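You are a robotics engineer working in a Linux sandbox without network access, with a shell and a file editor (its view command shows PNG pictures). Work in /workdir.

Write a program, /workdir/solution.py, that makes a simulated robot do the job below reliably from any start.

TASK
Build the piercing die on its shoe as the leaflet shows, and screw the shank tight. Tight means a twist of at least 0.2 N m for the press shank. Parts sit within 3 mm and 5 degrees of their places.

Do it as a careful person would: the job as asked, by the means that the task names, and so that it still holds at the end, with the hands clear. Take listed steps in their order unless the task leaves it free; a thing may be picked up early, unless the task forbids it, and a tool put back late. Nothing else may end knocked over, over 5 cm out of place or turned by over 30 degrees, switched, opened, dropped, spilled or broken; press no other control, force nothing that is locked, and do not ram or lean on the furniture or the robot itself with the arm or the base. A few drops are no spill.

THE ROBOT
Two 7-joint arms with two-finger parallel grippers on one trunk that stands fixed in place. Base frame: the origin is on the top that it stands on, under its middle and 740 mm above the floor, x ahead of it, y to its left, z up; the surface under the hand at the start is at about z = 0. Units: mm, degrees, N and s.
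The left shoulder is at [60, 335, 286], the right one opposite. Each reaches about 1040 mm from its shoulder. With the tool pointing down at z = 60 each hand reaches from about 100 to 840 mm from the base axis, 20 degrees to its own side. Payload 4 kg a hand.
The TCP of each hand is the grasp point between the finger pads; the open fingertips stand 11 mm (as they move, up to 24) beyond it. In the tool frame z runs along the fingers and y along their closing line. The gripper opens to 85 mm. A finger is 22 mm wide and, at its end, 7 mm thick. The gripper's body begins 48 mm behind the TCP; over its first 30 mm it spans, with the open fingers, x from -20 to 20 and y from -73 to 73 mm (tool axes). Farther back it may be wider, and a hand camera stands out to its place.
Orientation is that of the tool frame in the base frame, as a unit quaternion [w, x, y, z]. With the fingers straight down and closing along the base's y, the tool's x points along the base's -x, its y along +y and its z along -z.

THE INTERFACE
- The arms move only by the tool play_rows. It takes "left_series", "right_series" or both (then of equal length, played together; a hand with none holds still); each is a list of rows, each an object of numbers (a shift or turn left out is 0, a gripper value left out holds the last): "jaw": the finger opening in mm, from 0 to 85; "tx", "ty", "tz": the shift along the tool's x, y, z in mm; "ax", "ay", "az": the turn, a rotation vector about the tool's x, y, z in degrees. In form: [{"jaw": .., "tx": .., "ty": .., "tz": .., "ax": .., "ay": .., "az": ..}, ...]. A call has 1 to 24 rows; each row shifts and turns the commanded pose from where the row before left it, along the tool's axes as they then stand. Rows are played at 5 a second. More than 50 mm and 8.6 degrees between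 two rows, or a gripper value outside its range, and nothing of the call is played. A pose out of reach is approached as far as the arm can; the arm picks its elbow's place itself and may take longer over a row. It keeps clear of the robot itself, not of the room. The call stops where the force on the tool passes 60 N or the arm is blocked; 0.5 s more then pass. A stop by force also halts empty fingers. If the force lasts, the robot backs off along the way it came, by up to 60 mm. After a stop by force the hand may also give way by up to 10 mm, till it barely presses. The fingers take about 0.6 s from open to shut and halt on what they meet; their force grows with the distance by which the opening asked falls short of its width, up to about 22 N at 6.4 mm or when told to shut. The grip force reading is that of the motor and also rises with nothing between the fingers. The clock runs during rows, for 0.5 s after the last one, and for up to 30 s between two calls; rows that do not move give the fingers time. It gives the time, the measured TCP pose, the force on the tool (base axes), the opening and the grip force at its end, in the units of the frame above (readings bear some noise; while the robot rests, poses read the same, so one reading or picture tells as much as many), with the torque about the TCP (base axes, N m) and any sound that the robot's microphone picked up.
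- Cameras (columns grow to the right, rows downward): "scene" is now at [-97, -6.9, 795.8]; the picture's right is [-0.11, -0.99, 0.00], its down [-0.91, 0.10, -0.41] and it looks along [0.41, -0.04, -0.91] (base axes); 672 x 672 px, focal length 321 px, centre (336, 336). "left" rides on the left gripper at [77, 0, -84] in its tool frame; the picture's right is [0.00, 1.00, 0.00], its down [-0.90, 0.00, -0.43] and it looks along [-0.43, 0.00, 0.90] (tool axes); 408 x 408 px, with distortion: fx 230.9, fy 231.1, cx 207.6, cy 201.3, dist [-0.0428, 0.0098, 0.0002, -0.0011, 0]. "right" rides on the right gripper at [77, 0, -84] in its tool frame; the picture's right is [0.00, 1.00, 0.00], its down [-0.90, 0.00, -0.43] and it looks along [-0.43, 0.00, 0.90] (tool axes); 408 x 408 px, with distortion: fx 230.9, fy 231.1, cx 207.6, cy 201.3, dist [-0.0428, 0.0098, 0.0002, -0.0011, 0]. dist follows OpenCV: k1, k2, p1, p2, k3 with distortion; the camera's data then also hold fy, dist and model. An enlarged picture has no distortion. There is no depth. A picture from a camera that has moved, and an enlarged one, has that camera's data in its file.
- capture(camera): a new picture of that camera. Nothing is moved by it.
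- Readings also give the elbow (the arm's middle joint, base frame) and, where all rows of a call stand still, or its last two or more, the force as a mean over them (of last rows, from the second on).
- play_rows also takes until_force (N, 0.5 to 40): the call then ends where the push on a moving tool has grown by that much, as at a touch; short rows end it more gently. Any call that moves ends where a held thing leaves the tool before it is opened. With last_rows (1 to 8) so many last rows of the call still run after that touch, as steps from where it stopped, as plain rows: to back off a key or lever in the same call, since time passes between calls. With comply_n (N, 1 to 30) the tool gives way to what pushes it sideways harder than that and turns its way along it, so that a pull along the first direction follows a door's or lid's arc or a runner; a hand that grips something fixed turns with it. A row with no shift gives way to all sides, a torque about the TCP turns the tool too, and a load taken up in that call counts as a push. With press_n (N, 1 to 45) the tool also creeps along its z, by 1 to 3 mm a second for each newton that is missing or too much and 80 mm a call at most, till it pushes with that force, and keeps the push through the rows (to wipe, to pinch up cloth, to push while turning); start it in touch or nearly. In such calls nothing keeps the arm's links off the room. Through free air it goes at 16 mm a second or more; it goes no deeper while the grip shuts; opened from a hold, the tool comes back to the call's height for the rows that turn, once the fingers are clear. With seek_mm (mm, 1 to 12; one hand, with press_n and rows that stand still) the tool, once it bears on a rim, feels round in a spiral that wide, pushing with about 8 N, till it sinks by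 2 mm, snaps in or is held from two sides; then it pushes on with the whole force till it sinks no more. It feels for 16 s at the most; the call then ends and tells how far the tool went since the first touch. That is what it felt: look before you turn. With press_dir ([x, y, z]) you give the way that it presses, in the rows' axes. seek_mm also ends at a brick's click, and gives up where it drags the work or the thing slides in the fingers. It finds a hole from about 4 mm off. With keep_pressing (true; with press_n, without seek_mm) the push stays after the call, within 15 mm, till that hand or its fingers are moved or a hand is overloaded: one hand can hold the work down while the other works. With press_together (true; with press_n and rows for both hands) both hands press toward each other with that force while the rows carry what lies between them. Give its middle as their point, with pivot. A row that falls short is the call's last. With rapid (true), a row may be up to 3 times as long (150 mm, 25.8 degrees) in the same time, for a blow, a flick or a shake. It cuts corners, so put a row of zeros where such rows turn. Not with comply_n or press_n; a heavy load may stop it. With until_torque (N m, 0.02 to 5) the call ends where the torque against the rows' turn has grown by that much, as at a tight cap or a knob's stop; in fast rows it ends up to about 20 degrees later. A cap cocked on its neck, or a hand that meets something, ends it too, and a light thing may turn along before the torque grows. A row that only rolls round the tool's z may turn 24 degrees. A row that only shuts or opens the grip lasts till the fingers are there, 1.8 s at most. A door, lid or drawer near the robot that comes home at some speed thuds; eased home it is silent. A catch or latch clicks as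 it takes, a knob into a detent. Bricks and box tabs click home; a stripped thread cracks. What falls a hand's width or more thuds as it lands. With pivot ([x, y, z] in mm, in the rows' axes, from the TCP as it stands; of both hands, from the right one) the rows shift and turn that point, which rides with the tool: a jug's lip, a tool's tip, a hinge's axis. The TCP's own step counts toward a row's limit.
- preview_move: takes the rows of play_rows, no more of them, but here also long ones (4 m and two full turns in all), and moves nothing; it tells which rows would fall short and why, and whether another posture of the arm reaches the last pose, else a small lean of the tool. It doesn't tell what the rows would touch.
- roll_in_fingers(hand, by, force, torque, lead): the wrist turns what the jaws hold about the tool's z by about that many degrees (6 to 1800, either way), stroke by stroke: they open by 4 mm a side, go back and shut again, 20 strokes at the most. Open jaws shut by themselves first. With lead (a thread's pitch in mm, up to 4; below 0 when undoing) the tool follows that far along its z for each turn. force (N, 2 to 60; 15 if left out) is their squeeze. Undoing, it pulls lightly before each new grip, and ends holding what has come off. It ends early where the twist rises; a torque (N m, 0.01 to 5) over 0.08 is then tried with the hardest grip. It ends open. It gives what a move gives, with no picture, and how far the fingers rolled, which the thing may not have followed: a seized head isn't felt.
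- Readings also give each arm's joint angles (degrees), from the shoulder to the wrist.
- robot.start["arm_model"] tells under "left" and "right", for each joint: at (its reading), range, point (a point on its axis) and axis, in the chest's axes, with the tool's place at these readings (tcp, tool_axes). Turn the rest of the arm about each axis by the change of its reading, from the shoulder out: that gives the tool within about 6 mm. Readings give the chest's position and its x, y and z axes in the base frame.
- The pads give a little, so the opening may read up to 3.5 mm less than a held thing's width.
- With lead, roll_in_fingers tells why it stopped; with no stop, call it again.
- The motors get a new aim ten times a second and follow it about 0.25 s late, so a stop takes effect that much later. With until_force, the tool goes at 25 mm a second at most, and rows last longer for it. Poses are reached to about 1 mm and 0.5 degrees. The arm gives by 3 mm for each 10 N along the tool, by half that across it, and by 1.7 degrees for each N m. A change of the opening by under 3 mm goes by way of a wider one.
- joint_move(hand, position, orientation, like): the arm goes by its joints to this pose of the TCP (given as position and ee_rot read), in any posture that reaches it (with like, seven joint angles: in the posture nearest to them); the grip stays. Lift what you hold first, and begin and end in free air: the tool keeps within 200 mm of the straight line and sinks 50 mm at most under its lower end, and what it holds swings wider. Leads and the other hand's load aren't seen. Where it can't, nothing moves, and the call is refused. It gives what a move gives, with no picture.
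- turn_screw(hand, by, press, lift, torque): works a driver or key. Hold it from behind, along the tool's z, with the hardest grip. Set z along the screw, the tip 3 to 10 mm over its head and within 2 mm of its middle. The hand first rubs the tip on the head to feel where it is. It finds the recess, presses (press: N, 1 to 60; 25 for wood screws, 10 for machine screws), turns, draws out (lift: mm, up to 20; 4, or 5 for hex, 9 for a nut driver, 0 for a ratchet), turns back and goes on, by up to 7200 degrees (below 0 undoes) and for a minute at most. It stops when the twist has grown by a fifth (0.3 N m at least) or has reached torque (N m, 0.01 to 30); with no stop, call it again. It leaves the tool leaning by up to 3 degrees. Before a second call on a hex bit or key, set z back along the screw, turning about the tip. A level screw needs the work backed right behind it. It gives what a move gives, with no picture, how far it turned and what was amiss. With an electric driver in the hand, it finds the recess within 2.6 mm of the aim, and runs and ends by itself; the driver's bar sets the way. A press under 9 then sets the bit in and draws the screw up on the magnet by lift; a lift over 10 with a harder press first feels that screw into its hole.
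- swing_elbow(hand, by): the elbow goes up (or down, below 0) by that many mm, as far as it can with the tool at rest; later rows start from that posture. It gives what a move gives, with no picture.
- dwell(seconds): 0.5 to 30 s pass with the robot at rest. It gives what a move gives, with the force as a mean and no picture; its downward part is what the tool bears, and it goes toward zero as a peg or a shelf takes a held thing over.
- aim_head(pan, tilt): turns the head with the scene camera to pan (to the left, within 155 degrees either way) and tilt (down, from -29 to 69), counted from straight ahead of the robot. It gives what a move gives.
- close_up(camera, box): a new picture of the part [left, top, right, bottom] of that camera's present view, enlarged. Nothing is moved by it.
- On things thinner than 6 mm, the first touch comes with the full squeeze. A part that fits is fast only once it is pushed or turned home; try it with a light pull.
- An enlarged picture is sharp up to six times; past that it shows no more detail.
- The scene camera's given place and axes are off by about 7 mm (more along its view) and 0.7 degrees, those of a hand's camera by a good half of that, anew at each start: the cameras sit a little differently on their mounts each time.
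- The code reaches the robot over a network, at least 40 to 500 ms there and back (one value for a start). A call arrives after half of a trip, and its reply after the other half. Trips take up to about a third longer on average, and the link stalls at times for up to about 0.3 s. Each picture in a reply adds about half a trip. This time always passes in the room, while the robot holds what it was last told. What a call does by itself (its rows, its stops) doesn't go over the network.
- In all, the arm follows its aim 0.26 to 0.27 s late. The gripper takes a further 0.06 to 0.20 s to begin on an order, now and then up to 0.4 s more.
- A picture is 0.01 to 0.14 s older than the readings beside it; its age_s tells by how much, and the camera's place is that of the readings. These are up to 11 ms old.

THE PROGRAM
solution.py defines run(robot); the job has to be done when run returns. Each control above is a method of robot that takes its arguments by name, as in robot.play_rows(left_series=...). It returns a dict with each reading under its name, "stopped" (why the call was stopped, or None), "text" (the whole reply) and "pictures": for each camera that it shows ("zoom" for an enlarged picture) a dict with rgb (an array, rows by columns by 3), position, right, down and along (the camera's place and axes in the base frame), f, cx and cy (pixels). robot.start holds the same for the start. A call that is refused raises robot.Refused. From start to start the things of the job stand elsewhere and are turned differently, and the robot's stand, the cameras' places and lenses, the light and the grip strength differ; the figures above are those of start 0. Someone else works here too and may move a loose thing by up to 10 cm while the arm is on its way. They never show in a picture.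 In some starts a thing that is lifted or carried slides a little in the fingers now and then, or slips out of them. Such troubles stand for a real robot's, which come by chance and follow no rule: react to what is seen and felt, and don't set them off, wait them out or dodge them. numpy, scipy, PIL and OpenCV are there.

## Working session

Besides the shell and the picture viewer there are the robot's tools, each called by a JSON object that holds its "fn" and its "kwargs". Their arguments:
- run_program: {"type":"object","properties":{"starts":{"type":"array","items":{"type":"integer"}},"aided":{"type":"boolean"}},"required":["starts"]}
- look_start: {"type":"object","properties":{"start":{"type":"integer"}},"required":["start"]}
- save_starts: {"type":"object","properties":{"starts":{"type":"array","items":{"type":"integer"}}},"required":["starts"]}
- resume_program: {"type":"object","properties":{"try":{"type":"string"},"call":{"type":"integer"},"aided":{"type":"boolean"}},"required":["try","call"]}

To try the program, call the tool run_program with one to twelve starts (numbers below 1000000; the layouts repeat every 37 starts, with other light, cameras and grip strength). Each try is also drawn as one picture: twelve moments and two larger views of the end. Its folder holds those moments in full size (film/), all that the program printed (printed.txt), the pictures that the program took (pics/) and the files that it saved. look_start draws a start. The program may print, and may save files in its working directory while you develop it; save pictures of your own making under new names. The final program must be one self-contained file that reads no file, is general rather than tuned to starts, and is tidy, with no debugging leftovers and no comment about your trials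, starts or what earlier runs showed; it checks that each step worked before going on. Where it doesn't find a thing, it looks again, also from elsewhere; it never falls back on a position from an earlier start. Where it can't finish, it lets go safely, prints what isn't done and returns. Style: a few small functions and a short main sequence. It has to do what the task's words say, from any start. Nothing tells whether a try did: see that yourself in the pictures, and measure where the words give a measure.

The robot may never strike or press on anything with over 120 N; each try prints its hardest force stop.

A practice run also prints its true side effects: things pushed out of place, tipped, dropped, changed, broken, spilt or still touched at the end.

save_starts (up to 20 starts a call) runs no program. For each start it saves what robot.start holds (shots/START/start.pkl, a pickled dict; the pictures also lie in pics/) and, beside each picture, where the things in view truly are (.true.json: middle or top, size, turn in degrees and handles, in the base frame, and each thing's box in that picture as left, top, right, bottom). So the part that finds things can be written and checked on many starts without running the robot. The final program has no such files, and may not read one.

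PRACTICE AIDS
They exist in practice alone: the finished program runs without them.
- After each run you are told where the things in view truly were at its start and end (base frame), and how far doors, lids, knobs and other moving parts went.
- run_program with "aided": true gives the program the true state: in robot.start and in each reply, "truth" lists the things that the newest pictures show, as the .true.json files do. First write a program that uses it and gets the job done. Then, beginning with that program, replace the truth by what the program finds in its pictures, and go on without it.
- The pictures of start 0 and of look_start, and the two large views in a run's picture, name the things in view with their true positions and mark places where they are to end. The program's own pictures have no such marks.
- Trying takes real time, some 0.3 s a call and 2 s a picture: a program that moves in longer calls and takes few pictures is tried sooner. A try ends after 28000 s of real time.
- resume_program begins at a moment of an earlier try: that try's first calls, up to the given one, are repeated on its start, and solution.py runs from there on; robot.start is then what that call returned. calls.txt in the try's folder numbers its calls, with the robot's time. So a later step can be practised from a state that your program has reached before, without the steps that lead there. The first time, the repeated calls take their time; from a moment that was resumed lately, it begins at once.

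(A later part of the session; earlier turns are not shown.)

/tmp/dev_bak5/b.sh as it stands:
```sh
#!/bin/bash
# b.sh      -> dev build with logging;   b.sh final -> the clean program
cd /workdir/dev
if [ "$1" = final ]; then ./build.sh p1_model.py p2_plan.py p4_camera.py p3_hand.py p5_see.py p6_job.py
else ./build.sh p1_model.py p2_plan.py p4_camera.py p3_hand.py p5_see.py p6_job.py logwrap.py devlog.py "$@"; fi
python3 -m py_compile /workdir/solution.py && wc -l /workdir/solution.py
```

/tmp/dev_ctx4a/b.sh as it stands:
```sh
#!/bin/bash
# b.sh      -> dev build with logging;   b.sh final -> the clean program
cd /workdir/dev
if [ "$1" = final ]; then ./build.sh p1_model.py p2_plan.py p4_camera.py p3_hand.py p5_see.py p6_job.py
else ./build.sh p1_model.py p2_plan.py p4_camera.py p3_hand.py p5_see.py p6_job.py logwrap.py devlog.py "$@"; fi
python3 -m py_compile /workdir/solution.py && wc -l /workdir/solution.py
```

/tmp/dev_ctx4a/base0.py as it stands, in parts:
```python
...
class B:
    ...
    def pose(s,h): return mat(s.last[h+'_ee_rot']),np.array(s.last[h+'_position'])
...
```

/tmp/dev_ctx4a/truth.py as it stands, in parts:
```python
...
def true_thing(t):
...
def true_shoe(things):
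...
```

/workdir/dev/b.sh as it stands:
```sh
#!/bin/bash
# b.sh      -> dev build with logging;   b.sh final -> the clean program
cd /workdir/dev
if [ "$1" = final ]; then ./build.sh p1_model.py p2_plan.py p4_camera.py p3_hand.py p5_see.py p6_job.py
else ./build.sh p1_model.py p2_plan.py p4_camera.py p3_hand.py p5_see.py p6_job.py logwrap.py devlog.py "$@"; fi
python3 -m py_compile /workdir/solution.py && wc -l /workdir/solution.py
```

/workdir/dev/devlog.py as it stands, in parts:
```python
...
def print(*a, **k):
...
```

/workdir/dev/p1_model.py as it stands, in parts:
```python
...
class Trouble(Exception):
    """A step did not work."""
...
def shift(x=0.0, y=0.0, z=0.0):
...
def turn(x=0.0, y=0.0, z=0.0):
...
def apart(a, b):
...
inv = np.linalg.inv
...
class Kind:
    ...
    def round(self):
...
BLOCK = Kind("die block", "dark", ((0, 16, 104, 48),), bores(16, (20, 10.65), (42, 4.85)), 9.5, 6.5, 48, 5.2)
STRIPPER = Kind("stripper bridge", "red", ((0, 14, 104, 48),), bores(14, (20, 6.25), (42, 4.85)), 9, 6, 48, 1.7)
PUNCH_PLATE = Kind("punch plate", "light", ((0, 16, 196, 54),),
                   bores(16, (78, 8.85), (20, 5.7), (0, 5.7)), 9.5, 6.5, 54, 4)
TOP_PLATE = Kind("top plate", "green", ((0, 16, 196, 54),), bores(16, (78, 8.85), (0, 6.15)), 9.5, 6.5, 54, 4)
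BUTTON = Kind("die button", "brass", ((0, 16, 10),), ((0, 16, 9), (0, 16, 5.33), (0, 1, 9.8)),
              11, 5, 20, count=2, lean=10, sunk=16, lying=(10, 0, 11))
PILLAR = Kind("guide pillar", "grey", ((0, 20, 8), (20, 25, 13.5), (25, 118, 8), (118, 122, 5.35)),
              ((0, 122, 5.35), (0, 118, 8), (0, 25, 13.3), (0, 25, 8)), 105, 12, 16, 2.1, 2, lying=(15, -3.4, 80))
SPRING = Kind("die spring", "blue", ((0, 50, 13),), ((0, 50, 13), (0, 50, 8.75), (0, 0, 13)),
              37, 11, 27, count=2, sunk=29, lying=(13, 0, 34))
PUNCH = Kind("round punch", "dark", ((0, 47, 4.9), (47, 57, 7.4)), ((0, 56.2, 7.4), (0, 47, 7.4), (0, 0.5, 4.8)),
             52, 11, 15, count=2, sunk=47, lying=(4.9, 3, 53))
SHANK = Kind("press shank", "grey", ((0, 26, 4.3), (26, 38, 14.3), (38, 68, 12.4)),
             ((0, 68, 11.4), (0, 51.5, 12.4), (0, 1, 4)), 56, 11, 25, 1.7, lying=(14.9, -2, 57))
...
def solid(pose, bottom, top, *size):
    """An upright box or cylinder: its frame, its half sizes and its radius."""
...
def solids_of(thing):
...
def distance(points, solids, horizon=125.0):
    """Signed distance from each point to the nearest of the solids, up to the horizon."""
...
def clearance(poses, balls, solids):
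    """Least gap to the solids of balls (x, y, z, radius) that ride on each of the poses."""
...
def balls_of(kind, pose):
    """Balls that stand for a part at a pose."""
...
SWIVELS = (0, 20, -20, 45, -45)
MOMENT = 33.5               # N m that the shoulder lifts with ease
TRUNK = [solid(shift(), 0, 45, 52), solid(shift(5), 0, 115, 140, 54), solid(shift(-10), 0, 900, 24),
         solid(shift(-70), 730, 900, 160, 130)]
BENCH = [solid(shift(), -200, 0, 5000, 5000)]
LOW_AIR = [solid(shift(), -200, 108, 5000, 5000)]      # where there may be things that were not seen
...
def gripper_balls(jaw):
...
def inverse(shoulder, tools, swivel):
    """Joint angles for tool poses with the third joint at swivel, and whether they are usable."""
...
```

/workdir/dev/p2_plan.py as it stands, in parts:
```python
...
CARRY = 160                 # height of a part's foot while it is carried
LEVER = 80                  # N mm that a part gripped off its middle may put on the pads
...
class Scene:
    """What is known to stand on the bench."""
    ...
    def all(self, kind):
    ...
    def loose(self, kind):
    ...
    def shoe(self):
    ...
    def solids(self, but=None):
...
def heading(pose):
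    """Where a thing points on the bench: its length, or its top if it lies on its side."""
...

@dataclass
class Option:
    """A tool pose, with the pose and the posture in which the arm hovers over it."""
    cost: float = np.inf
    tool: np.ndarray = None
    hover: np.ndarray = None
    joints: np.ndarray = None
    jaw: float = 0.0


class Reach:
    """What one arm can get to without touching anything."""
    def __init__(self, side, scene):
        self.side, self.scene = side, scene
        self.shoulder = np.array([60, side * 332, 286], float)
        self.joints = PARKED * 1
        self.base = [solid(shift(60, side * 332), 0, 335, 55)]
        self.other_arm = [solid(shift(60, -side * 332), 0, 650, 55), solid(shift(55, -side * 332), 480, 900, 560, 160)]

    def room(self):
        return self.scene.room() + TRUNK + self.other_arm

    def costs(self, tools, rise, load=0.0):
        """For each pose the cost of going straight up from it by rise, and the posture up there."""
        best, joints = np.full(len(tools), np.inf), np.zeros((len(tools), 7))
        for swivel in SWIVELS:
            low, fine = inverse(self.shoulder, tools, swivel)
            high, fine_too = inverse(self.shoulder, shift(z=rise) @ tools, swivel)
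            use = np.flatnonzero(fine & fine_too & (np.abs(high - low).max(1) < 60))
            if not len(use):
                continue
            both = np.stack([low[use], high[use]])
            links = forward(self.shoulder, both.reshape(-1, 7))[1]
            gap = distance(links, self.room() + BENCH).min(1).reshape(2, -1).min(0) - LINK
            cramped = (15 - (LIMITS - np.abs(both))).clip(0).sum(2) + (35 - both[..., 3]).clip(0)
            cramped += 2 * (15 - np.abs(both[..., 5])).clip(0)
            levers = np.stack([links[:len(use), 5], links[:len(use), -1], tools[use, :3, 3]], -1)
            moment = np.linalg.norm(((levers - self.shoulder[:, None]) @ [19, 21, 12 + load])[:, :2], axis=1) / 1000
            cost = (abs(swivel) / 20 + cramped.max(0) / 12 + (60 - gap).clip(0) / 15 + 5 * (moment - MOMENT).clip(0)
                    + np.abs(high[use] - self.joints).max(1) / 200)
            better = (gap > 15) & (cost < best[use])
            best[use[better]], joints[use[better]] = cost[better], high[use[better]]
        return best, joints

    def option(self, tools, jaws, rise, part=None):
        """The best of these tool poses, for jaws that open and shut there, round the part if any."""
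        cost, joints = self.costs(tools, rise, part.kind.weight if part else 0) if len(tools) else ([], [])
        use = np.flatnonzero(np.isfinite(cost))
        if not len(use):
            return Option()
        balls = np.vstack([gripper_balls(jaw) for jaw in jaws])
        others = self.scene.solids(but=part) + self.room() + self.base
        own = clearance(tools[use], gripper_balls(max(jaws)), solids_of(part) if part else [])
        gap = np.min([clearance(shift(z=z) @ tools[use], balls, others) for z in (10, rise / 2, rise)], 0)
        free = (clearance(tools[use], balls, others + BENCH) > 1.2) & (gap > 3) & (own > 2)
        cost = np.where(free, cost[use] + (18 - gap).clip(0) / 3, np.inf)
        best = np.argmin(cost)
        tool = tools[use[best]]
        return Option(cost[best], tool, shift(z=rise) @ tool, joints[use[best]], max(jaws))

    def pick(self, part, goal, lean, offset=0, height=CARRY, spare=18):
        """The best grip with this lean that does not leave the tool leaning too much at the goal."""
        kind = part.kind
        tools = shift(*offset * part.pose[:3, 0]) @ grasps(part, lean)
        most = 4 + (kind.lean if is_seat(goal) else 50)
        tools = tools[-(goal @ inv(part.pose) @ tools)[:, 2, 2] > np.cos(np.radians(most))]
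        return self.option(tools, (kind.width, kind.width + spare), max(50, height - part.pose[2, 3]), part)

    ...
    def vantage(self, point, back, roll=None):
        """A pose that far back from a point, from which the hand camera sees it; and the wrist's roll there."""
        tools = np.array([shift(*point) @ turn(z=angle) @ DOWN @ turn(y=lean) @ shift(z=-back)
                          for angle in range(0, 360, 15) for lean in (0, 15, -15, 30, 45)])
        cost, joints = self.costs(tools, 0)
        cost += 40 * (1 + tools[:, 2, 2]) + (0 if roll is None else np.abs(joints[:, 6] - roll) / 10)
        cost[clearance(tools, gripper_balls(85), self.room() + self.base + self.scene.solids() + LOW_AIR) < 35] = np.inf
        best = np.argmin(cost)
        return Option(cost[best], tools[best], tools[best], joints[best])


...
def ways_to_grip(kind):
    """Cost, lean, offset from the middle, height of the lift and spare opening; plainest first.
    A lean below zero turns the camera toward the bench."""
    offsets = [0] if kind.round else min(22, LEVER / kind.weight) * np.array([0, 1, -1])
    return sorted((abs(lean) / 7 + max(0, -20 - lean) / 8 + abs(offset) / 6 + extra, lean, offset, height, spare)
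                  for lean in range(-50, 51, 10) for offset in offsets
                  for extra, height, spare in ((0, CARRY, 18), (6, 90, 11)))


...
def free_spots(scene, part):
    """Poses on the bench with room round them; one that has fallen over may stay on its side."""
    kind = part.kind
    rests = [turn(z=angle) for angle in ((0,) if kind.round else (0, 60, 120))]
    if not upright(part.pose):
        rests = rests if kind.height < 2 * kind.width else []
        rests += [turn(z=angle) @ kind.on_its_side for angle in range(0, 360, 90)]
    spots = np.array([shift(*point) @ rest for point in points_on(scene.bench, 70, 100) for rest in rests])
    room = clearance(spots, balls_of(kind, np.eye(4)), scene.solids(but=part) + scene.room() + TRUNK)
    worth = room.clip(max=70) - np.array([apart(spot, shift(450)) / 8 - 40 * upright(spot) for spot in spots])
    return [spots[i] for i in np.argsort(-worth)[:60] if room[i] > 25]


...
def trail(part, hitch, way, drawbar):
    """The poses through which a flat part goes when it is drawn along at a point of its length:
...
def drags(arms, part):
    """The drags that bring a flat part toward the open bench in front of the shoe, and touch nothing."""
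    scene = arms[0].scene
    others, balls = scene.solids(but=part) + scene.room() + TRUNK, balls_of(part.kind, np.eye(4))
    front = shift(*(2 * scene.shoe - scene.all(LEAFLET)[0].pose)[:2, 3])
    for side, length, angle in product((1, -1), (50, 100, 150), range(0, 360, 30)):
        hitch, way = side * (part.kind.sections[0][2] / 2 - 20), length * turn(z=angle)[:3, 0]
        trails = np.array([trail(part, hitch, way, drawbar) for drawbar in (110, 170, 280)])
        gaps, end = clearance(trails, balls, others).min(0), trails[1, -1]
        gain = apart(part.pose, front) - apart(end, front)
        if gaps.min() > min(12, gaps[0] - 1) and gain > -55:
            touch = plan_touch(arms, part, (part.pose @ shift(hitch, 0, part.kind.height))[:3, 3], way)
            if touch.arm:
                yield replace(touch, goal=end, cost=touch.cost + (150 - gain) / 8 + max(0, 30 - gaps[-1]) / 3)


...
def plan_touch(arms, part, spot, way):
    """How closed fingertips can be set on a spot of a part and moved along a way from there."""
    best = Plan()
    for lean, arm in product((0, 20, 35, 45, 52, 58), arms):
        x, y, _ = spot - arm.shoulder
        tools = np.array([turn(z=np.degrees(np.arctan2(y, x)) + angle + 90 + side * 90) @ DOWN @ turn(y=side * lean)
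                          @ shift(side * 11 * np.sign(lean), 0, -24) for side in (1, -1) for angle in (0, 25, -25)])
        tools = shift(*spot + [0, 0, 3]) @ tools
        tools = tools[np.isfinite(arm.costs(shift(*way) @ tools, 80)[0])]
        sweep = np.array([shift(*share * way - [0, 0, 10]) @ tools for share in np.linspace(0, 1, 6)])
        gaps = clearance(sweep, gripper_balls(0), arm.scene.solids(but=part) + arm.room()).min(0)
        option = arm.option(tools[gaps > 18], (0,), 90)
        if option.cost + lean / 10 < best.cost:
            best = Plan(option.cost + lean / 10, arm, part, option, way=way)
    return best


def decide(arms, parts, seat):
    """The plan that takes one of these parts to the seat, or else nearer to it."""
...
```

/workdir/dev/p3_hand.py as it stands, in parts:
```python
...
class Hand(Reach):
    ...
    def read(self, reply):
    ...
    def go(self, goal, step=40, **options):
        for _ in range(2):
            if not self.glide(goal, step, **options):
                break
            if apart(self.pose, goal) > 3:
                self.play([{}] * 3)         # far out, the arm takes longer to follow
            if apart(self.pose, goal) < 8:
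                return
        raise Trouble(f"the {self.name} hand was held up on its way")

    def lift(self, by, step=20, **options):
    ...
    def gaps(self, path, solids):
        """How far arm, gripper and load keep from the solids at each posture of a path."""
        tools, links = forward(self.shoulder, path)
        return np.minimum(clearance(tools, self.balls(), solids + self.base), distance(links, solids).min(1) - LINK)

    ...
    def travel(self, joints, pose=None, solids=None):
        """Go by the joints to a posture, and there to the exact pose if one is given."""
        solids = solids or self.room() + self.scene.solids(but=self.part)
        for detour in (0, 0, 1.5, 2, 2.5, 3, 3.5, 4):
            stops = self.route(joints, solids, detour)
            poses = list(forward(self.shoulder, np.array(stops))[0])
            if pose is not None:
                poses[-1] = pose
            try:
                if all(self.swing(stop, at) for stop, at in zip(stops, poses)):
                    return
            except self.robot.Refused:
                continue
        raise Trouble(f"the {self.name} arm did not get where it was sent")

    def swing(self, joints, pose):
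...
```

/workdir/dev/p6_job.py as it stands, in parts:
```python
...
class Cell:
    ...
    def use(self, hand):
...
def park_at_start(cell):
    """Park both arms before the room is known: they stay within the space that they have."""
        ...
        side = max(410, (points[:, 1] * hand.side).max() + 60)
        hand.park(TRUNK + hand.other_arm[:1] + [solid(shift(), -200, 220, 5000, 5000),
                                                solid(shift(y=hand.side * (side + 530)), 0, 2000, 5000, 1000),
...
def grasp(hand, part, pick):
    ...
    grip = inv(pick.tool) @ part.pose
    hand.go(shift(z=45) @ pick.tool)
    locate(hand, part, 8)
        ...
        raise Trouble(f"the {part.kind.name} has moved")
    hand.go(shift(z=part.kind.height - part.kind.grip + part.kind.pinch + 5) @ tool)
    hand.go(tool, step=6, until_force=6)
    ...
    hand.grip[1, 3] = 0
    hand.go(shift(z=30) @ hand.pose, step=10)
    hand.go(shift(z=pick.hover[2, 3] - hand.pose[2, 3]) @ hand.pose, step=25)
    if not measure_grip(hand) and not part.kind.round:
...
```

```bash
cd /workdir/dev && cp -r /workdir/dev /tmp/dev_bak6 && python3 - <<'E'
def sub(f,a,b):
    s=open(f).read(); assert s.count(a)==1,(f,a,s.count(a)); open(f,'w').write(s.replace(a,b))
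sub('p1_model.py','''TRUNK = [solid(shift(), 0, 45, 52), solid(shift(5), 0, 115, 140, 54), solid(shift(-10), 0, 900, 24),
         solid(shift(-70), 730, 900, 160, 130)]
''','''TRUNK = [solid(shift(), 0, 90, 56), solid(shift(-25), 88, 108, 192, 52), solid(shift(-10), 0, 900, 24),
         solid(shift(-70), 730, 900, 160, 130)]
BASES = [solid(shift(60, side * 335), 0, 335, 60) for side in (1, -1)]      # with the room that the robot leaves them
''')
sub('p2_plan.py','''@dataclass
class Option:
    """A tool pose, with the pose and the posture in which the arm hovers over it."""
    cost: float = np.inf
    tool: np.ndarray = None
    hover: np.ndarray = None
    joints: np.ndarray = None
    jaw: float = 0.0
''','''def raised(tools, rise, slant=0):
    """Tool poses raised by so much: straight up or, with a slant of 1, drawn back along their lean."""
    high = tools.copy()
    high[..., :3, 3] += rise * ([0, 0, 1] - slant * tools[..., :3, 2] * [1, 1, 0])
    return high


@dataclass
class Option:
    """A tool pose, with the pose and the posture in which the arm hovers over it."""
    cost: float = np.inf
    tool: np.ndarray = None
    hover: np.ndarray = None
    joints: np.ndarray = None
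    jaw: float = 0.0
    slant: float = 0.0
''')
sub('p2_plan.py','''        self.base = [solid(shift(60, side * 332), 0, 335, 55)]
        self.other_arm = [solid(shift(60, -side * 332), 0, 650, 55), solid(shift(55, -side * 332), 480, 900, 560, 160)]

    def room(self):
        return self.scene.room() + TRUNK + self.other_arm

    def costs(self, tools, rise, load=0.0):
        """For each pose the cost of going straight up from it by rise, and the posture up there."""
        best, joints = np.full(len(tools), np.inf), np.zeros((len(tools), 7))
        for swivel in SWIVELS:
            low, fine = inverse(self.shoulder, tools, swivel)
            high, fine_too = inverse(self.shoulder, shift(z=rise) @ tools, swivel)
''','''        self.other_arm = [BASES[side > 0], solid(shift(60, -side * 335), 230, 650, 66),
                          solid(shift(55, -side * 335), 480, 900, 560, 160)]
        self.let_downs = []         # poses that the arm did not get to

    def room(self):
        return self.scene.room() + TRUNK + self.other_arm

    def costs(self, tools, rise, load=0.0, slant=0):
        """For each pose the cost of going up from it by rise, and the posture up there."""
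        best, joints = np.full(len(tools), np.inf), np.zeros((len(tools), 7))
        for swivel in SWIVELS:
            low, fine = inverse(self.shoulder, tools, swivel)
            high, fine_too = inverse(self.shoulder, raised(tools, rise, slant), swivel)
''')
sub('p2_plan.py','''        return best, joints

    def option(self, tools, jaws, rise, part=None):
        """The best of these tool poses, for jaws that open and shut there, round the part if any."""
        cost, joints = self.costs(tools, rise, part.kind.weight if part else 0) if len(tools) else ([], [])
''','''        for pose in self.let_downs:
            off = np.abs(tools - pose)
            best += 7 * (off[:, :3, :3].max((1, 2)) < 0.3) * (off[:, :2, 3].max(1) < 30 + slant * 100)
        return best, joints

    def option(self, tools, jaws, rise, part=None, slant=0):
        """The best of these tool poses, for jaws that open and shut there, round the part if any."""
        cost, joints = self.costs(tools, rise, part.kind.weight if part else 0, slant) if len(tools) else ([], [])
''')
sub('p2_plan.py','''        others = self.scene.solids(but=part) + self.room() + self.base
        own = clearance(tools[use], gripper_balls(max(jaws)), solids_of(part) if part else [])
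        gap = np.min([clearance(shift(z=z) @ tools[use], balls, others) for z in (10, rise / 2, rise)], 0)
        free = (clearance(tools[use], balls, others + BENCH) > 1.2) & (gap > 3) & (own > 2)
        cost = np.where(free, cost[use] + (18 - gap).clip(0) / 3, np.inf)
        best = np.argmin(cost)
        tool = tools[use[best]]
        return Option(cost[best], tool, shift(z=rise) @ tool, joints[use[best]], max(jaws))

    def pick(self, part, goal, lean, offset=0, height=CARRY, spare=18):
''','''        others = self.scene.solids(but=part) + self.room() + BASES
        own = clearance(tools[use], gripper_balls(max(jaws)), solids_of(part) if part else [])
        way = np.array([raised(tools[use], z, slant) for z in (10, rise / 4, rise / 2, rise)])
        gap = clearance(way, balls, others).min(0)
        if part:
            load = way @ inv(tools[use]) @ part.pose
            gap = np.minimum(gap, clearance(load, balls_of(part.kind, np.eye(4)), TRUNK[1:]).min(0))
        free = (clearance(tools[use], balls, others + BENCH) > 1.2) & (gap > 3) & (own > 2)
        cost = np.where(free, cost[use] + (18 - gap).clip(0) / 3, np.inf)
        best = np.argmin(cost)
        tool = tools[use[best]]
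        return Option(cost[best], tool, raised(tool, rise, slant), joints[use[best]], max(jaws), slant)

    def pick(self, part, goal, lean, offset=0, height=CARRY, spare=18, slant=0):
''')
sub('p2_plan.py','''max(50, height - part.pose[2, 3]), part)''','''max(50, height - part.pose[2, 3]), part, slant)''')
sub('p2_plan.py','''self.room() + self.base + self.scene.solids() + LOW_AIR) < 35]''','''self.room() + BASES + self.scene.solids() + LOW_AIR) < 35]''')
sub('p2_plan.py','''    """Cost, lean, offset from the middle, height of the lift and spare opening; plainest first.
    A lean below zero turns the camera toward the bench."""
    offsets = [0] if kind.round else min(22, LEVER / kind.weight) * np.array([0, 1, -1])
    return sorted((abs(lean) / 7 + max(0, -20 - lean) / 8 + abs(offset) / 6 + extra, lean, offset, height, spare)
                  for lean in range(-50, 51, 10) for offset in offsets
                  for extra, height, spare in ((0, CARRY, 18), (6, 90, 11)))
''','''    """Cost, lean, offset from the middle, height of the lift, spare opening and slant; plainest first.
    A lean below zero turns the camera toward the bench."""
    offsets = [0] if kind.round else min(22, LEVER / kind.weight) * np.array([0, 1, -1])
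    lifts = [(0, CARRY, 18, 0), (6, 90, 11, 0)] + [(5, CARRY, 18, 1)] * (kind is not PILLAR)
    return sorted((abs(lean) / 7 + max(0, -20 - lean) / 8 + abs(offset) / 6 + extra, lean, offset, *lift)
                  for lean in range(-50, 51, 10) for offset in offsets for extra, *lift in lifts)
''')
sub('p2_plan.py','''scene.solids(but=part) + scene.room() + TRUNK)
    worth''','''scene.solids(but=part) + scene.room() + TRUNK + BASES)
    worth''')
sub('p2_plan.py','''scene.solids(but=part) + scene.room() + TRUNK, balls_of''','''scene.solids(but=part) + scene.room() + TRUNK + BASES, balls_of''')
sub('p3_hand.py','solids + self.base)','solids + BASES)')
sub('p3_hand.py','''                return
        raise Trouble(f"the {self.name} hand was held up on its way")''','''                return
        self.let_downs.append(goal)
        raise Trouble(f"the {self.name} hand was held up on its way")''')
sub('p3_hand.py','''                continue
        raise Trouble(f"the {self.name} arm did not get where it was sent")''','''                continue
        self.let_downs.append(poses[-1])
        raise Trouble(f"the {self.name} arm did not get where it was sent")''')
sub('p6_job.py','''    hand.go(shift(z=45) @ pick.tool)''','''    hand.go(raised(pick.tool, 45, pick.slant))''')
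sub('p6_job.py','''    hand.go(shift(z=part.kind.height - part.kind.grip + part.kind.pinch + 5) @ tool)''','''    hand.go(raised(tool, part.kind.height - part.kind.grip + part.kind.pinch + 5, pick.slant))''')
sub('p6_job.py','''    hand.go(shift(z=30) @ hand.pose, step=10)
    hand.go(shift(z=pick.hover[2, 3] - hand.pose[2, 3]) @ hand.pose, step=25)''','''    hand.go(raised(hand.pose, 30, pick.slant), step=10)
    hand.go(raised(hand.pose, pick.hover[2, 3] - hand.pose[2, 3], pick.slant), step=25)''')
E
grep -n "\.base\b" p*.py e*.py | grep -v "^e1[0]" ; cat truth.py | head -30; ls
```

```text
KINDS={k.name:k for k in (SHOE,LEAFLET,RACK,CUP,BLOCK,STRIPPER,PUNCH_PLATE,TOP_PLATE,BUTTON,PILLAR,SPRING,PUNCH,SHANK)}
def true_thing(t):
    k=KINDS[t['name']]; c=t['centre']
    if k is LEAFLET:
        return Thing(k,shift(c[0],c[1],0)@turn(z=t['yaw'])@shift(y=-96.5)@turn(x=LEAFLET_LEAN)@shift(y=148.5))
    return Thing(k,shift(c[0],c[1],t['foot_top_z'][0])@turn(z=t['yaw']))
def true_shoe(things):
    lf=[t for t in things if t['name']=='leaflet'][0]; yaw=round(lf['yaw']/45)*45
    cup=[t for t in things if t['name']=='shank holder']
    if cup: return Thing(SHOE,shift(*cup[0]['centre'][:2])@turn(z=yaw)@shift(-260,-85))
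    p=shift(*lf['centre'][:2])@turn(z=yaw)@shift(y=-234)
    p[:2,3]=np.round((p[:2,3]-40)/50)*50+40
    return Thing(SHOE,p)
aided.py
b.sh
base0.py
build.sh
calls.py
devlog.py
e1.py
e10.py
e2.py
e3.py
e4.py
e5.py
e6.py
e7.py
e8.py
e9.py
last.sh
logs.py
logwrap.py
mock.py
mont.py
names.py
p1_model.py
p2_plan.py
p3_hand.py
p4_camera.py
p5_see.py
p6_job.py
truth.py
v0.py
vt.py
```

```bash
cd /workdir/dev && sed -i 's/hand.other_arm\[:1\]/hand.other_arm[:2]/' p6_job.py && export OMP_NUM_THREADS=1; cat > /tmp/f1.py <<'E'
exec(open('/workdir/dev/vt.py').read())
import json
STEPS = ((BLOCK, 0, 25, 29), (BUTTON, 20, 25, 16), (BUTTON, -20, 25, 16), (STRIPPER, 0, 41, 13),
         (PILLAR, 78, 5, 20), (PILLAR, -78, 5, 20), (SPRING, 78, 30, 97), (SPRING, -78, 30, 97),
         (PUNCH_PLATE, 0, 80, 47), (PUNCH, 20, 49, 47), (PUNCH, -20, 49, 47), (TOP_PLATE, 0, 96, 31), (SHANK, 0, 96, 16))
def scene_of(n):
    if n<20: T=json.load(open(f'/workdir/shots/{n}/pics/000_scene.true.json'))['things']
    else:
        T=[dict(name=m[1].strip(),centre=eval(m[2]),yaw=float(m[3])) for m in re.finditer(r'([a-z ]+) middle (\[[^\]]*\]), turned (-?[\d.]+)',open(f'/workdir/dev/layouts/{n}.txt').read())]
        for t in T: t['foot_top_z']=[13 if t['name']=='guide pillar' else 0]
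    sc=Scene(); sh=true_shoe(T); sc.things=[sh]+[true_thing(t) for t in T]; sc.bench=solid(sh.pose@shift(y=-90),-200,0,1200,800); return sc
def solve(sc,arms,kind,seat,parts):
    out=[]
    for _ in range(5):
        try: b=decide(arms,sorted(parts,key=lambda p:apart(p.pose,seat)),seat)
        except Trouble: return out+['FAIL'],None
        t=b.pick.tool; out.append('%s c%.0f l%.0f%s%s'%('lr'[b.arm.side<0],b.cost,np.degrees(np.arccos(-t[2,2].clip(-1,1)))*np.sign(t[2,0]),'s'*int(b.pick.slant),' DRAG' if b.way is not None else '' if b.goal is seat else ' STAGE'))
        b.part.pose=b.goal
        if b.goal is seat: b.part.seated=True; return out,b
    return out+['LOOP'],None
if sys.argv[1]=='all':
  for n in map(int,sys.argv[2:]):
    sc=scene_of(n); arms=[Reach(1,sc),Reach(-1,sc)]; t0=time.time(); res=[]
    for kind,x,z,d in STEPS:
        if not sc.loose(kind): continue
        o,b=solve(sc,arms,kind,sc.shoe@shift(x,0,z),sc.loose(kind))
        if b and b.arm is not arms[0]: arms.reverse()
        if len(o)>1 or not b or b.cost>9: res.append((kind.name,o))
    print(n,'%.0fs'%(time.time()-t0),res,flush=True)
elif sys.argv[1]=='near':
  rng=np.random.default_rng(int(sys.argv[2]))
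  for _ in range(int(sys.argv[3])):
    while True:
        n=rng.integers(20); sc=scene_of(n); i=rng.choice([0,1,3,6,8,9,11,12]); kind,x,z,d=STEPS[i]
        if not sc.all(kind): continue
        for k,x2,z2,_ in STEPS[:i]:
            if sc.loose(k): p=sc.loose(k)[0]; p.pose=sc.shoe@shift(x2,0,z2); p.seated=True
        part=sc.loose(kind)[0]; c=[(0,0),(60,335),(60,-335)][rng.integers(3)]; ok=False
        for _ in range(50):
            part.pose=shift(*c)@turn(z=rng.uniform(0,360))@shift(rng.uniform(75,200))@turn(z=rng.uniform(0,360)); B=balls_of(kind,np.eye(4))
            e=clearance(part.pose[None],B,[solid(shift(*c),0,300,46)])[0]
            ok=20<e<45 and clearance(part.pose[None],B,sc.solids(but=part)+sc.room())[0]>25 and distance(part.pose[:3,3][None]-[0,0,100],[sc.bench])[0]<-50
            if ok: break
        if ok: break
    at=part.pose.copy(); t0=time.time(); o,b=solve(sc,[Reach(1,sc),Reach(-1,sc)],kind,sc.shoe@shift(x,0,z),[part])
    print(n,kind.name,c,at[:2,3].round(),round(heading(at)),'gap %.0f'%e,o,'%.0fs'%(time.time()-t0),flush=True)
E
mkdir -p layouts; cat > layouts/20.txt <<'E'
guide pillar middle [397.0, 229.0, 74.0], turned -101.0 degrees; die button middle [234.0, -165.0, 8.0], turned -118.0 degrees; die spring middle [168.0, 78.0, 25.0], turned -99.0 degrees; round punch middle [216.0, -126.0, 29.0], turned -123.0 degrees; guide pillar middle [389.0, 185.0, 74.0], turned -101.0 degrees; die button middle [427.0, 0.0, 8.0], turned 99.0 degrees; die spring middle [188.0, -238.0, 25.0], turned -166.0 degrees; round punch middle [168.0, -51.0, 29.0], turned -49.0 degrees; die block middle [256.0, 46.0, 8.0], turned 110.0 degrees; stripper bridge middle [286.0, 196.0, 7.0], turned -83.0 degrees; punch plate middle [210.0, -502.0, 8.0], turned -100.0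 degrees; top plate middle [487.0, -514.0, 8.0], turned 24.0 degrees; press shank middle [414.0, -191.0, 34.0], turned -77.0 degrees; shank holder middle [425.0, -400.0, 17.0], turned -90.0 degrees; leaflet middle [574.0, -140.0, 133.0], turned -90.0 degrees; pillar holder middle [386.0, 170.0, 17.0], turned -101.0 degrees
E
cat > layouts/21.txt <<'E'
guide pillar middle [207.0, 108.0, 74.0], turned -42.0 degrees; die button middle [113.0, -108.0, 8.0], turned -76.0 degrees; die spring middle [252.0, -308.0, 25.0], turned -36.0 degrees; round punch middle [479.0, -116.0, 29.0], turned -131.0 degrees; guide pillar middle [241.0, 78.0, 74.0], turned -42.0 degrees; die button middle [266.0, -201.0, 8.0], turned -99.0 degrees; die spring middle [423.0, -33.0, 25.0], turned 147.0 degrees; round punch middle [334.0, 136.0, 29.0], turned 1.0 degrees; die block middle [-13.0, -131.0, 8.0], turned -162.0 degrees; stripper bridge middle [145.0, 215.0, 7.0], turned -80.0 degrees; punch plate middle [319.0, -418.0, 8.0], turned 26.0 degrees; top plate middle [598.0, -455.0, 8.0], turned -45.0 degrees; press shank middle [590.0, -334.0, 34.0], turned 58.0 degrees; leaflet middle [575.0, 24.0, 133.0], turned -45.0 degrees; pillar holder middle [252.0, 68.0, 17.0], turned -42.0 degrees; shank holder middle [654.0, -265.0, 17.0], turned -45.0 degrees
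E
cat > layouts/22.txt <<'E'
guide pillar middle [217.0, 35.0, 74.0], turned 10.0 degrees; die button middle [641.0, 183.0, 8.0], turned -104.0 degrees; die spring middle [518.0, -64.0, 25.0], turned -46.0 degrees; round punch middle [218.0, 171.0, 29.0], turned 60.0 degrees; guide pillar middle [262.0, 44.0, 74.0], turned 10.0 degrees; die button middle [439.0, 42.0, 8.0], turned -160.0 degrees; die spring middle [703.0, -53.0, 25.0], turned 153.0 degrees; round punch middle [463.0, -11.0, 29.0], turned -8.0 degrees; die block middle [576.0, -186.0, 8.0], turned -138.0 degrees; stripper bridge middle [431.0, -92.0, 7.0], turned -5.0 degrees; punch plate middle [944.0, 29.0, 8.0], turned -38.0 degrees; top plate middle [786.0, -42.0, 8.0], turned 77.0 degrees; press shank middle [675.0, 29.0, 34.0], turned 125.0 degrees; leaflet middle [568.0, 321.0, 133.0], turned 2.0 degrees; pillar holder middle [276.0, 46.0, 17.0], turned 10.0 degrees; shank holder middle [850.0, 175.0, 17.0], turned 0.0 degrees
E
cat > layouts/23.txt <<'E'
guide pillar middle [374.0, 310.0, 74.0], turned -96.0 degrees; die button middle [250.0, 126.0, 8.0], turned -7.0 degrees; die spring middle [144.0, -228.0, 25.0], turned 164.0 degrees; round punch middle [170.0, 88.0, 29.0], turned -33.0 degrees; guide pillar middle [369.0, 265.0, 74.0], turned -96.0 degrees; die button middle [224.0, 408.0, 8.0], turned -155.0 degrees; die spring middle [86.0, -4.0, 25.0], turned -58.0 degrees; round punch middle [274.0, 324.0, 29.0], turned -153.0 degrees; die block middle [190.0, 333.0, 8.0], turned 0.0 degrees; stripper bridge middle [171.0, 219.0, 7.0], turned 32.0 degrees; punch plate middle [168.0, -72.0, 8.0], turned 95.0 degrees; top plate middle [255.0, -303.0, 8.0], turned -106.0 degrees; press shank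 middle [393.0, -127.0, 34.0], turned -134.0 degrees; pillar holder middle [367.0, 251.0, 17.0], turned -96.0 degrees; leaflet middle [528.0, -24.0, 133.0], turned -90.0 degrees; shank holder middle [375.0, -300.0, 17.0], turned -90.0 degrees
E
cat > layouts/24.txt <<'E'
guide pillar middle [191.0, 180.0, 74.0], turned -42.0 degrees; die button middle [53.0, 87.0, 8.0], turned 41.0 degrees; die spring middle [530.0, -131.0, 25.0], turned -44.0 degrees; round punch middle [386.0, -20.0, 29.0], turned 114.0 degrees; guide pillar middle [224.0, 150.0, 74.0], turned -42.0 degrees; die button middle [117.0, -14.0, 8.0], turned 19.0 degrees; die spring middle [153.0, -69.0, 25.0], turned 75.0 degrees; round punch middle [98.0, 260.0, 29.0], turned 58.0 degrees; die block middle [66.0, -185.0, 8.0], turned 67.0 degrees; stripper bridge middle [-1.0, 165.0, 7.0], turned 12.0 degrees; punch plate middle [288.0, -390.0, 8.0], turned 21.0 degrees; top plate middle [518.0, -343.0, 8.0], turned -20.0 degrees; press shank middle [404.0, -244.0, 34.0], turned -174.0 degrees; leaflet middle [505.0, 95.0, 133.0], turned -45.0 degrees; shank holder middle [583.0, -194.0, 17.0], turned -45.0 degrees; pillar holder middle [235.0, 140.0, 17.0], turned -42.0 degrees
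E
cat > layouts/25.txt <<'E'
guide pillar middle [535.0, 189.0, 74.0], turned -113.0 degrees; die button middle [305.0, -88.0, 8.0], turned -106.0 degrees; die spring middle [472.0, -61.0, 25.0], turned -5.0 degrees; round punch middle [500.0, 220.0, 29.0], turned -56.0 degrees; guide pillar middle [517.0, 148.0, 74.0], turned -113.0 degrees; die button middle [229.0, 54.0, 8.0], turned -58.0 degrees; die spring middle [138.0, -114.0, 25.0], turned -101.0 degrees; round punch middle [323.0, 32.0, 29.0], turned -135.0 degrees; die block middle [182.0, -284.0, 8.0], turned -135.0 degrees; stripper bridge middle [333.0, 211.0, 7.0], turned 150.0 degrees; punch plate middle [245.0, -439.0, 8.0], turned 5.0 degrees; top plate middle [473.0, -565.0, 8.0], turned 162.0 degrees; press shank middle [251.0, -143.0, 34.0], turned 41.0 degrees; leaflet middle [624.0, -190.0, 133.0], turned -90.0 degrees; pillar holder middle [511.0, 134.0, 17.0], turned -113.0 degrees; shank holder middle [475.0, -450.0, 17.0], turned -90.0 degrees
E
timeout 570 python3 /tmp/f1.py all 23 24 20 21 22 25 $(seq 0 19)
```

```text
23 9s [('die block', ['l c14 l-30']), ('die button', ['l c4 l-20 STAGE', 'l c3 l-0']), ('stripper bridge', ['r c10 l-20']), ('die spring', ['l c14 l-20s'])]
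24 5s [('round punch', ['r c11 l-30'])]
20 4s []
21 5s [('die block', ['l c9 l20'])]
22 22s [('punch plate', ['l c27 l50 STAGE', 'l c1 l-0']), ('top plate', ['r c12 l50'])]
25 5s []
0 5s []
1 4s []
2 5s [('die button', ['r c7 l30 STAGE', 'l c4 l-0'])]
3 4s []
4 7s [('die block', ['r c10 l30']), ('top plate', ['l c18 l50'])]
5 5s [('punch plate', ['l c11 l40'])]
6 17s [('punch plate', ['r c11 l40']), ('top plate', ['r c10 l45 DRAG', 'r c16 l50'])]
7 62s [('die block', ['r c15 l20 DRAG', 'r c8 l20']), ('punch plate', ['r c10 l30']), ('top plate', ['l c19 l45 DRAG', 'l c18 l35 DRAG', 'l c16 l30'])]
8 6s [('top plate', ['l c21 l50'])]
9 4s []
10 20s [('top plate', ['l c7 l45 DRAG', 'r c11 l50'])]
11 18s [('die spring', ['r c10 l30']), ('top plate', ['l c18 l45 DRAG', 'l c17 l30'])]
12 25s [('die block', ['l c8 l35 DRAG', 'l c6 l20']), ('stripper bridge', ['r c11 l-0'])]
13 62s [('punch plate', ['r c9 l30']), ('top plate', ['r c15 l58 DRAG', 'r c9 l35 DRAG', 'r c6 l20'])]
14 69s [('die button', ['l c8 l30 STAGE', 'r c3 l-0']), ('punch plate', ['r c7 l20 DRAG', 'r c4 l10']), ('top plate', ['l c9 l52 DRAG', 'r c22 l50 STAGE', 'r c3 l-0'])]
15 6s [('die block', ['r c15 l-20'])]
16 13s [('top plate', ['r c24 l-0 DRAG', 'r c3 l-0'])]
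17 5s [('die spring', ['r c9 l30']), ('top plate', ['l c20 l50']), ('press shank', ['r c13 l30s'])]
18 8s [('die button', ['l c12 l-40 STAGE', 'l c3 l-0'])]
19 7s [('punch plate', ['l c10 l30s'])]
```

```bash
cd /workdir/dev && export OMP_NUM_THREADS=1; timeout 570 python3 /tmp/f1.py near 1 70
```

```text
9 punch plate (60, -335) [ -22. -278.] -120 gap 26 ['l c28 l35 DRAG', 'l c14 l30'] 11s
19 die block (60, -335) [  34. -202.] 94 gap 35 ['l c9 l-10'] 1s
14 press shank (0, 0) [ 44. -85.] 72 gap 35 ['l c5 l-10'] 0s
14 top plate (0, 0) [105.  -3.] 91 gap 30 ['FAIL'] 20s
6 die block (60, -335) [ 196. -321.] -4 gap 35 ['r c11 l-30'] 1s
5 top plate (0, 0) [ 107. -127.] 167 gap 35 ['l c4 l-0'] 0s
5 stripper bridge (60, 335) [128. 437.] 63 gap 22 ['l c9 l-30'] 1s
15 stripper bridge (0, 0) [ 27. 124.] -115 gap 24 ['r c9 l-0'] 1s
18 press shank (0, 0) [-48.  78.] -99 gap 31 ['l c6 l-20'] 1s
6 die spring (60, 335) [142. 347.] -4 gap 24 ['r c21 l50'] 2s
8 round punch (60, -335) [  82. -245.] 70 gap 39 ['l c9 l-20'] 1s
18 die block (0, 0) [-12. 110.] 33 gap 27 ['r c12 l-10'] 2s
7 round punch (60, -335) [ 144. -314.] 89 gap 33 ['l c14 l50'] 1s
2 top plate (60, -335) [  33. -516.] -81 gap 36 ['r c8 l-20'] 0s
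7 round punch (60, 335) [155. 336.] -100 gap 42 ['l c14 l-40'] 1s
8 die button (60, 335) [155. 347.] 119 gap 40 ['l c14 l-40 STAGE', 'l c3 l-0'] 3s
17 punch plate (60, -335) [ 164. -272.] 149 gap 32 ['r c13 l-40'] 2s
7 die button (60, -335) [ 140. -339.] -65 gap 24 ['l c15 l50 STAGE', 'l c3 l-0'] 3s
15 press shank (60, -335) [  73. -249.] 48 gap 26 ['l c9 l-20'] 1s
18 punch plate (60, -335) [ -19. -425.] -54 gap 42 ['r c16 l-50 STAGE', 'l c2 l10'] 5s
6 die button (0, 0) [75. 38.] 59 gap 28 ['l c13 l-30s STAGE', 'l c3 l-0'] 4s
1 die button (60, -335) [ -31. -345.] 15 gap 35 ['r c14 l-40 STAGE', 'l c3 l-0'] 3s
10 punch plate (60, 335) [ 77. 231.] 25 gap 27 ['r c18 l30'] 2s
9 die block (60, -335) [ -12. -250.] 30 gap 37 ['r c19 l50'] 3s
7 die button (0, 0) [78. 17.] 29 gap 23 ['FAIL'] 9s
9 die button (60, -335) [  33. -429.] -168 gap 42 ['r c11 l-40 STAGE', 'l c3 l-0'] 2s
6 press shank (0, 0) [ 96. -27.] 98 gap 39 ['l c5 l-10'] 0s
11 press shank (60, -335) [  34. -233.] -26 gap 44 ['l c8 l30'] 1s
10 press shank (60, 335) [157. 297.] 124 gap 44 ['r c8 l40'] 1s
2 stripper bridge (60, 335) [-40. 261.] -179 gap 24 ['l c14 l-40'] 2s
1 die spring (0, 0) [-29. -96.] 95 gap 41 ['l c12 l20'] 2s
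12 top plate (0, 0) [  45. -100.] 17 gap 34 ['l c19 l50'] 3s
13 punch plate (60, -335) [ 172. -349.] 88 gap 38 ['l c17 l50 STAGE', 'l c1 l-0'] 5s
6 stripper bridge (60, 335) [ 66. 187.] 107 gap 45 ['r c9 l20'] 1s
9 punch plate (60, 335) [193. 203.] -48 gap 41 ['l c5 l-20'] 0s
14 stripper bridge (0, 0) [111. -81.] 174 gap 35 ['l c4 l-0'] 0s
9 punch plate (60, 335) [-11. 158.] 64 gap 45 ['r c10 l-0'] 1s
0 round punch (60, -335) [ -33. -316.] 123 gap 42 ['l c12 l50'] 1s
17 top plate (60, 335) [ 60. 162.] -84 gap 26 ['r c9 l10'] 1s
2 die button (0, 0) [-42.  87.] -66 gap 41 ['l c11 l-10'] 0s
2 round punch (60, 335) [-33. 304.] -129 gap 45 ['l c12 l-40'] 1s
3 die block (60, -335) [ -35. -347.] 91 gap 23 ['l c25 l45 DRAG', 'l c9 l20'] 8s
12 top plate (0, 0) [ 18. 132.] -153 gap 35 ['r c9 l-10'] 1s
18 die block (0, 0) [-86. 105.] 115 gap 33 ['l c8 l-0'] 1s
4 round punch (0, 0) [ 51. -67.] -149 gap 31 ['l c8 l-10'] 1s
10 die block (60, 335) [ 69. 229.] 9 gap 34 ['r c20 l50'] 2s
10 die block (0, 0) [113. -13.] -99 gap 42 ['FAIL'] 24s
2 press shank (60, 335) [ 13. 251.] -128 gap 36 ['l c10 l-40'] 1s
15 press shank (60, 335) [139. 356.] 164 gap 21 ['FAIL'] 9s
11 die spring (0, 0) [ 57. -75.] -36 gap 35 ['l c9 l-10'] 1s
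16 die button (60, 335) [125. 278.] 51 gap 30 ['r c11 l-30 STAGE', 'l c3 l-0'] 4s
14 stripper bridge (0, 0) [ 82. -48.] -125 gap 22 ['FAIL'] 26s
3 stripper bridge (60, 335) [185. 365.] 174 gap 26 ['l c9 l-30'] 1s
15 die button (0, 0) [-92.  25.] -51 gap 39 ['FAIL'] 6s
16 press shank (60, 335) [ 80. 240.] 98 gap 37 ['r c7 l-20'] 0s
0 die spring (60, 335) [ 20. 253.] -40 gap 32 ['l c16 l-40'] 1s
5 top plate (60, -335) [ 217. -362.] 129 gap 34 ['r c10 l-30'] 1s
18 top plate (0, 0) [118. -19.] -131 gap 27 ['l c16 l-20s'] 3s
3 stripper bridge (60, 335) [-14. 245.] -54 gap 41 ['r c15 l50'] 1s
17 top plate (60, 335) [ 66. 170.] 62 gap 26 ['r c8 l-0'] 1s
15 die block (60, 335) [ 99. 223.] 32 gap 44 ['l c15 l50'] 2s
5 die block (60, 335) [ 49. 454.] 39 gap 30 ['l c14 l50'] 1s
2 punch plate (0, 0) [ -18. -143.] 34 gap 34 ['l c7 l10'] 0s
0 punch plate (60, 335) [ 69. 462.] 35 gap 25 ['l c11 l-30'] 1s
0 press shank (60, -335) [  61. -430.] -87 gap 35 ['r c11 l-40'] 1s
10 die button (60, -335) [  77. -238.] 177 gap 43 ['l c16 l-10s'] 0s
6 round punch (60, 335) [ 50. 259.] 136 gap 23 ['r c23 l-20s'] 3s
11 stripper bridge (60, -335) [ 173. -284.] 67 gap 26 ['l c7 l30'] 0s
13 top plate (0, 0) [125.  13.] 136 gap 22 ['r c24 l-50s'] 8s
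1 stripper bridge (60, 335) [185. 367.] -110 gap 39 ['l c13 l-40'] 1s
```

```bash
cd /workdir/dev && export OMP_NUM_THREADS=1; cat > /tmp/f2.py <<'E'
import sys; sys.argv=['','none']
exec(open('/tmp/f1.py').read())
def setup(n,i,x,y,a):
    sc=scene_of(n); kind,sx,z,d=STEPS[i]
    for k,x2,z2,_ in STEPS[:i]:
        if sc.loose(k): p=sc.loose(k)[0]; p.pose=sc.shoe@shift(x2,0,z2); p.seated=True
    part=sc.loose(kind)[0]; part.pose=shift(x,y)@turn(z=a); return sc,[Reach(1,sc),Reach(-1,sc)],part,sc.shoe@shift(sx,0,z)
CASES=((14,11,105,-3,91),(10,0,113,-13,-99),(14,3,82,-48,-125),(7,1,78,17,0),(15,12,139,356,0))
if __name__=='__main__':
  for c in CASES:
    sc,arms,part,seat=setup(*c); print(c,part.kind.name,sc.shoe[:2,3],[(t.kind.name,t.pose[:2,3].round()) for t in sc.things if apart(t.pose,part.pose)<220])
    if part.kind.round: continue
    others,balls=sc.solids(but=part)+sc.room()+TRUNK+BASES,balls_of(part.kind,np.eye(4))
    for side,length,angle in product((1,-1),(50,100),range(0,360,30)):
        hitch,way=side*(part.kind.sections[0][2]/2-20),length*turn(z=angle)[:3,0]
        trails=np.array([trail(part,hitch,way,d) for d in (110,170,280)]); gaps=clearance(trails,balls,others).min(0)
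        if gaps.min()>min(12,gaps[0]-1): print('   ',side,length,angle,gaps[[0,-1]].round(),plan_touch(arms,part,(part.pose@shift(hitch,0,part.kind.height))[:3,3],way).cost)
E
python3 /tmp/f2.py | cut -c1-250
```

```text
(14, 11, 105, -3, 91) top plate [590.  90.] [('top plate', array([105.,  -3.])), ('pillar holder', array([263.,  90.]))]
    1 50 90 [20. 20.] inf
    1 50 270 [20. 19.] inf
    1 50 300 [20. 32.] inf
    1 50 330 [20. 16.] inf
    1 100 90 [20. 20.] inf
    1 100 270 [20. 19.] inf
    1 100 300 [20. 46.] inf
    1 100 330 [20. 21.] inf
    -1 50 0 [20. 14.] inf
    -1 50 30 [20. 14.] inf
    -1 50 60 [20. 21.] inf
    -1 50 90 [20. 21.] inf
    -1 50 270 [20. 19.] inf
    -1 50 300 [20. 20.] inf
    -1 50 330 [20. 18.] inf
    -1 100 90 [20. 22.] inf
    -1 100 270 [20. 20.] inf
    -1 100 300 [20. 22.] inf
    -1 100 330 [20. 17.] inf
(10, 0, 113, -13, -99) die block [590.  90.] [('guide pillar', array([196., 152.])), ('guide pillar', array([241., 147.])), ('die block', array([113., -13.])), ('pillar holder', array([256., 145.]))]
    1 50 0 [32. 57.] inf
    1 50 30 [32. 53.] inf
    1 50 60 [32. 38.] inf
    1 50 90 [32. 23.] inf
    1 50 240 [32. 18.] inf
    1 50 270 [32. 35.] inf
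    1 50 300 [32. 46.] inf
    1 50 330 [32. 53.] inf
    1 100 0 [32. 72.] inf
    1 100 30 [32. 23.] inf
    1 100 240 [32. 16.] inf
    1 100 270 [32. 52.] inf
    1 100 300 [32. 73.] inf
    1 100 330 [32. 82.] inf
    -1 50 0 [32. 53.] inf
    -1 50 30 [32. 49.] inf
    -1 50 60 [32. 40.] inf
    -1 50 90 [32. 26.] inf
    -1 50 270 [32. 40.] inf
    -1 50 300 [32. 55.] inf
    -1 50 330 [32. 55.] inf
    -1 100 0 [32. 65.] inf
    -1 100 30 [32. 18.] inf
    -1 100 90 [32. 18.] inf
    -1 100 270 [32. 58.] inf
    -1 100 300 [32. 74.] inf
    -1 100 330 [32. 76.] inf
(14, 3, 82, -48, -125) stripper bridge [590.  90.] [('guide pillar', array([207., 111.])), ('stripper bridge', array([ 82., -48.]))]
    1 50 0 [13. 44.] inf
    1 50 30 [13. 35.] inf
    1 50 240 [13. 15.] inf
    1 50 270 [13. 26.] inf
    1 50 300 [13. 34.] inf
    1 50 330 [13. 40.] inf
    1 100 0 [13. 63.] inf
    1 100 30 [13. 23.] inf
    1 100 240 [13. 30.] inf
    1 100 270 [13. 52.] inf
    1 100 300 [13. 62.] inf
    1 100 330 [13. 64.] inf
    -1 50 0 [13. 30.] inf
    -1 50 30 [13. 23.] inf
    -1 50 240 [13. 17.] inf
    -1 50 270 [13. 36.] inf
    -1 50 300 [13. 37.] inf
    -1 50 330 [13. 34.] inf
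    -1 100 0 [13. 61.] inf
    -1 100 30 [13. 20.] inf
    -1 100 240 [13. 33.] inf
    -1 100 270 [13. 59.] inf
    -1 100 300 [13. 56.] inf
    -1 100 330 [13. 64.] inf
(7, 1, 78, 17, 0) die button [590.  90.] [('guide pillar', array([196., 121.])), ('die button', array([78., 17.])), ('guide pillar', array([241., 124.])), ('stripper bridge', array([186., -19.])), ('pillar holder', array([256., 125.]))]
(15, 12, 139, 356, 0) press shank [ 410.  -141.3] [('press shank', array([139., 356.]))]
```

```bash
cd /workdir/dev && export OMP_NUM_THREADS=1; python3 - <<'E'
def sub(f,a,b):
    s=open(f).read(); assert s.count(a)==1,(f,a,s.count(a)); open(f,'w').write(s.replace(a,b))
sub('p2_plan.py','''                          @ shift(side * 11 * np.sign(lean), 0, -24) for side in (1, -1) for angle in (0, 25, -25)])''','''                          @ shift(side * 11 * np.sign(lean), 0, -24)
                          for side in (1, -1) for angle in (0, 25, -25, 70, -70, 120, -120)])''')
E
cat > /tmp/f3.py <<'E'
__name__='x'
exec(open('/tmp/f2.py').read())
for c in CASES[:3]:
    sc,arms,part,seat=setup(*c); t0=time.time(); print(c,solve(sc,arms,part.kind,seat,[part])[0],round(time.time()-t0))
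E
python3 /tmp/f3.py; timeout 450 python3 /tmp/f1.py all 6 7 10 11 12 13 14 16
```

```text
(14, 11, 105, -3, 91) ['l c10 l-20 DRAG', 'l c2 l-0'] 13
(10, 0, 113, -13, -99) ['r c7 l-20 DRAG', 'l c2 l-0'] 22
(14, 3, 82, -48, -125) ['l c7 l-35 DRAG', 'l c2 l-0'] 15
6 14s [('punch plate', ['r c11 l40']), ('top plate', ['r c10 l45 DRAG', 'r c16 l50'])]
7 47s [('die block', ['r c14 l35 DRAG', 'r c8 l20']), ('punch plate', ['r c10 l30']), ('top plate', ['l c19 l45 DRAG', 'l c18 l35 DRAG', 'l c16 l30'])]
10 12s [('top plate', ['l c7 l45 DRAG', 'r c11 l50'])]
11 14s [('die spring', ['r c10 l30']), ('top plate', ['l c18 l45 DRAG', 'l c17 l30'])]
12 15s [('die block', ['l c8 l35 DRAG', 'l c6 l20']), ('stripper bridge', ['r c11 l-0'])]
13 41s [('punch plate', ['r c9 l30']), ('top plate', ['r c15 l58 DRAG', 'r c9 l35 DRAG', 'r c6 l20'])]
14 50s [('die button', ['l c8 l30 STAGE', 'r c3 l-0']), ('punch plate', ['r c7 l20 DRAG', 'r c4 l10']), ('top plate', ['l c9 l52 DRAG', 'r c22 l50 STAGE', 'r c3 l-0'])]
16 10s [('top plate', ['r c24 l-0 DRAG', 'r c3 l-0'])]
```

```bash
cd /workdir && dev/b.sh && python3 dev/names.py | grep -v _R
```

```text
1617 /workdir/solution.py
unused {'_tm'}
unused members set()
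```

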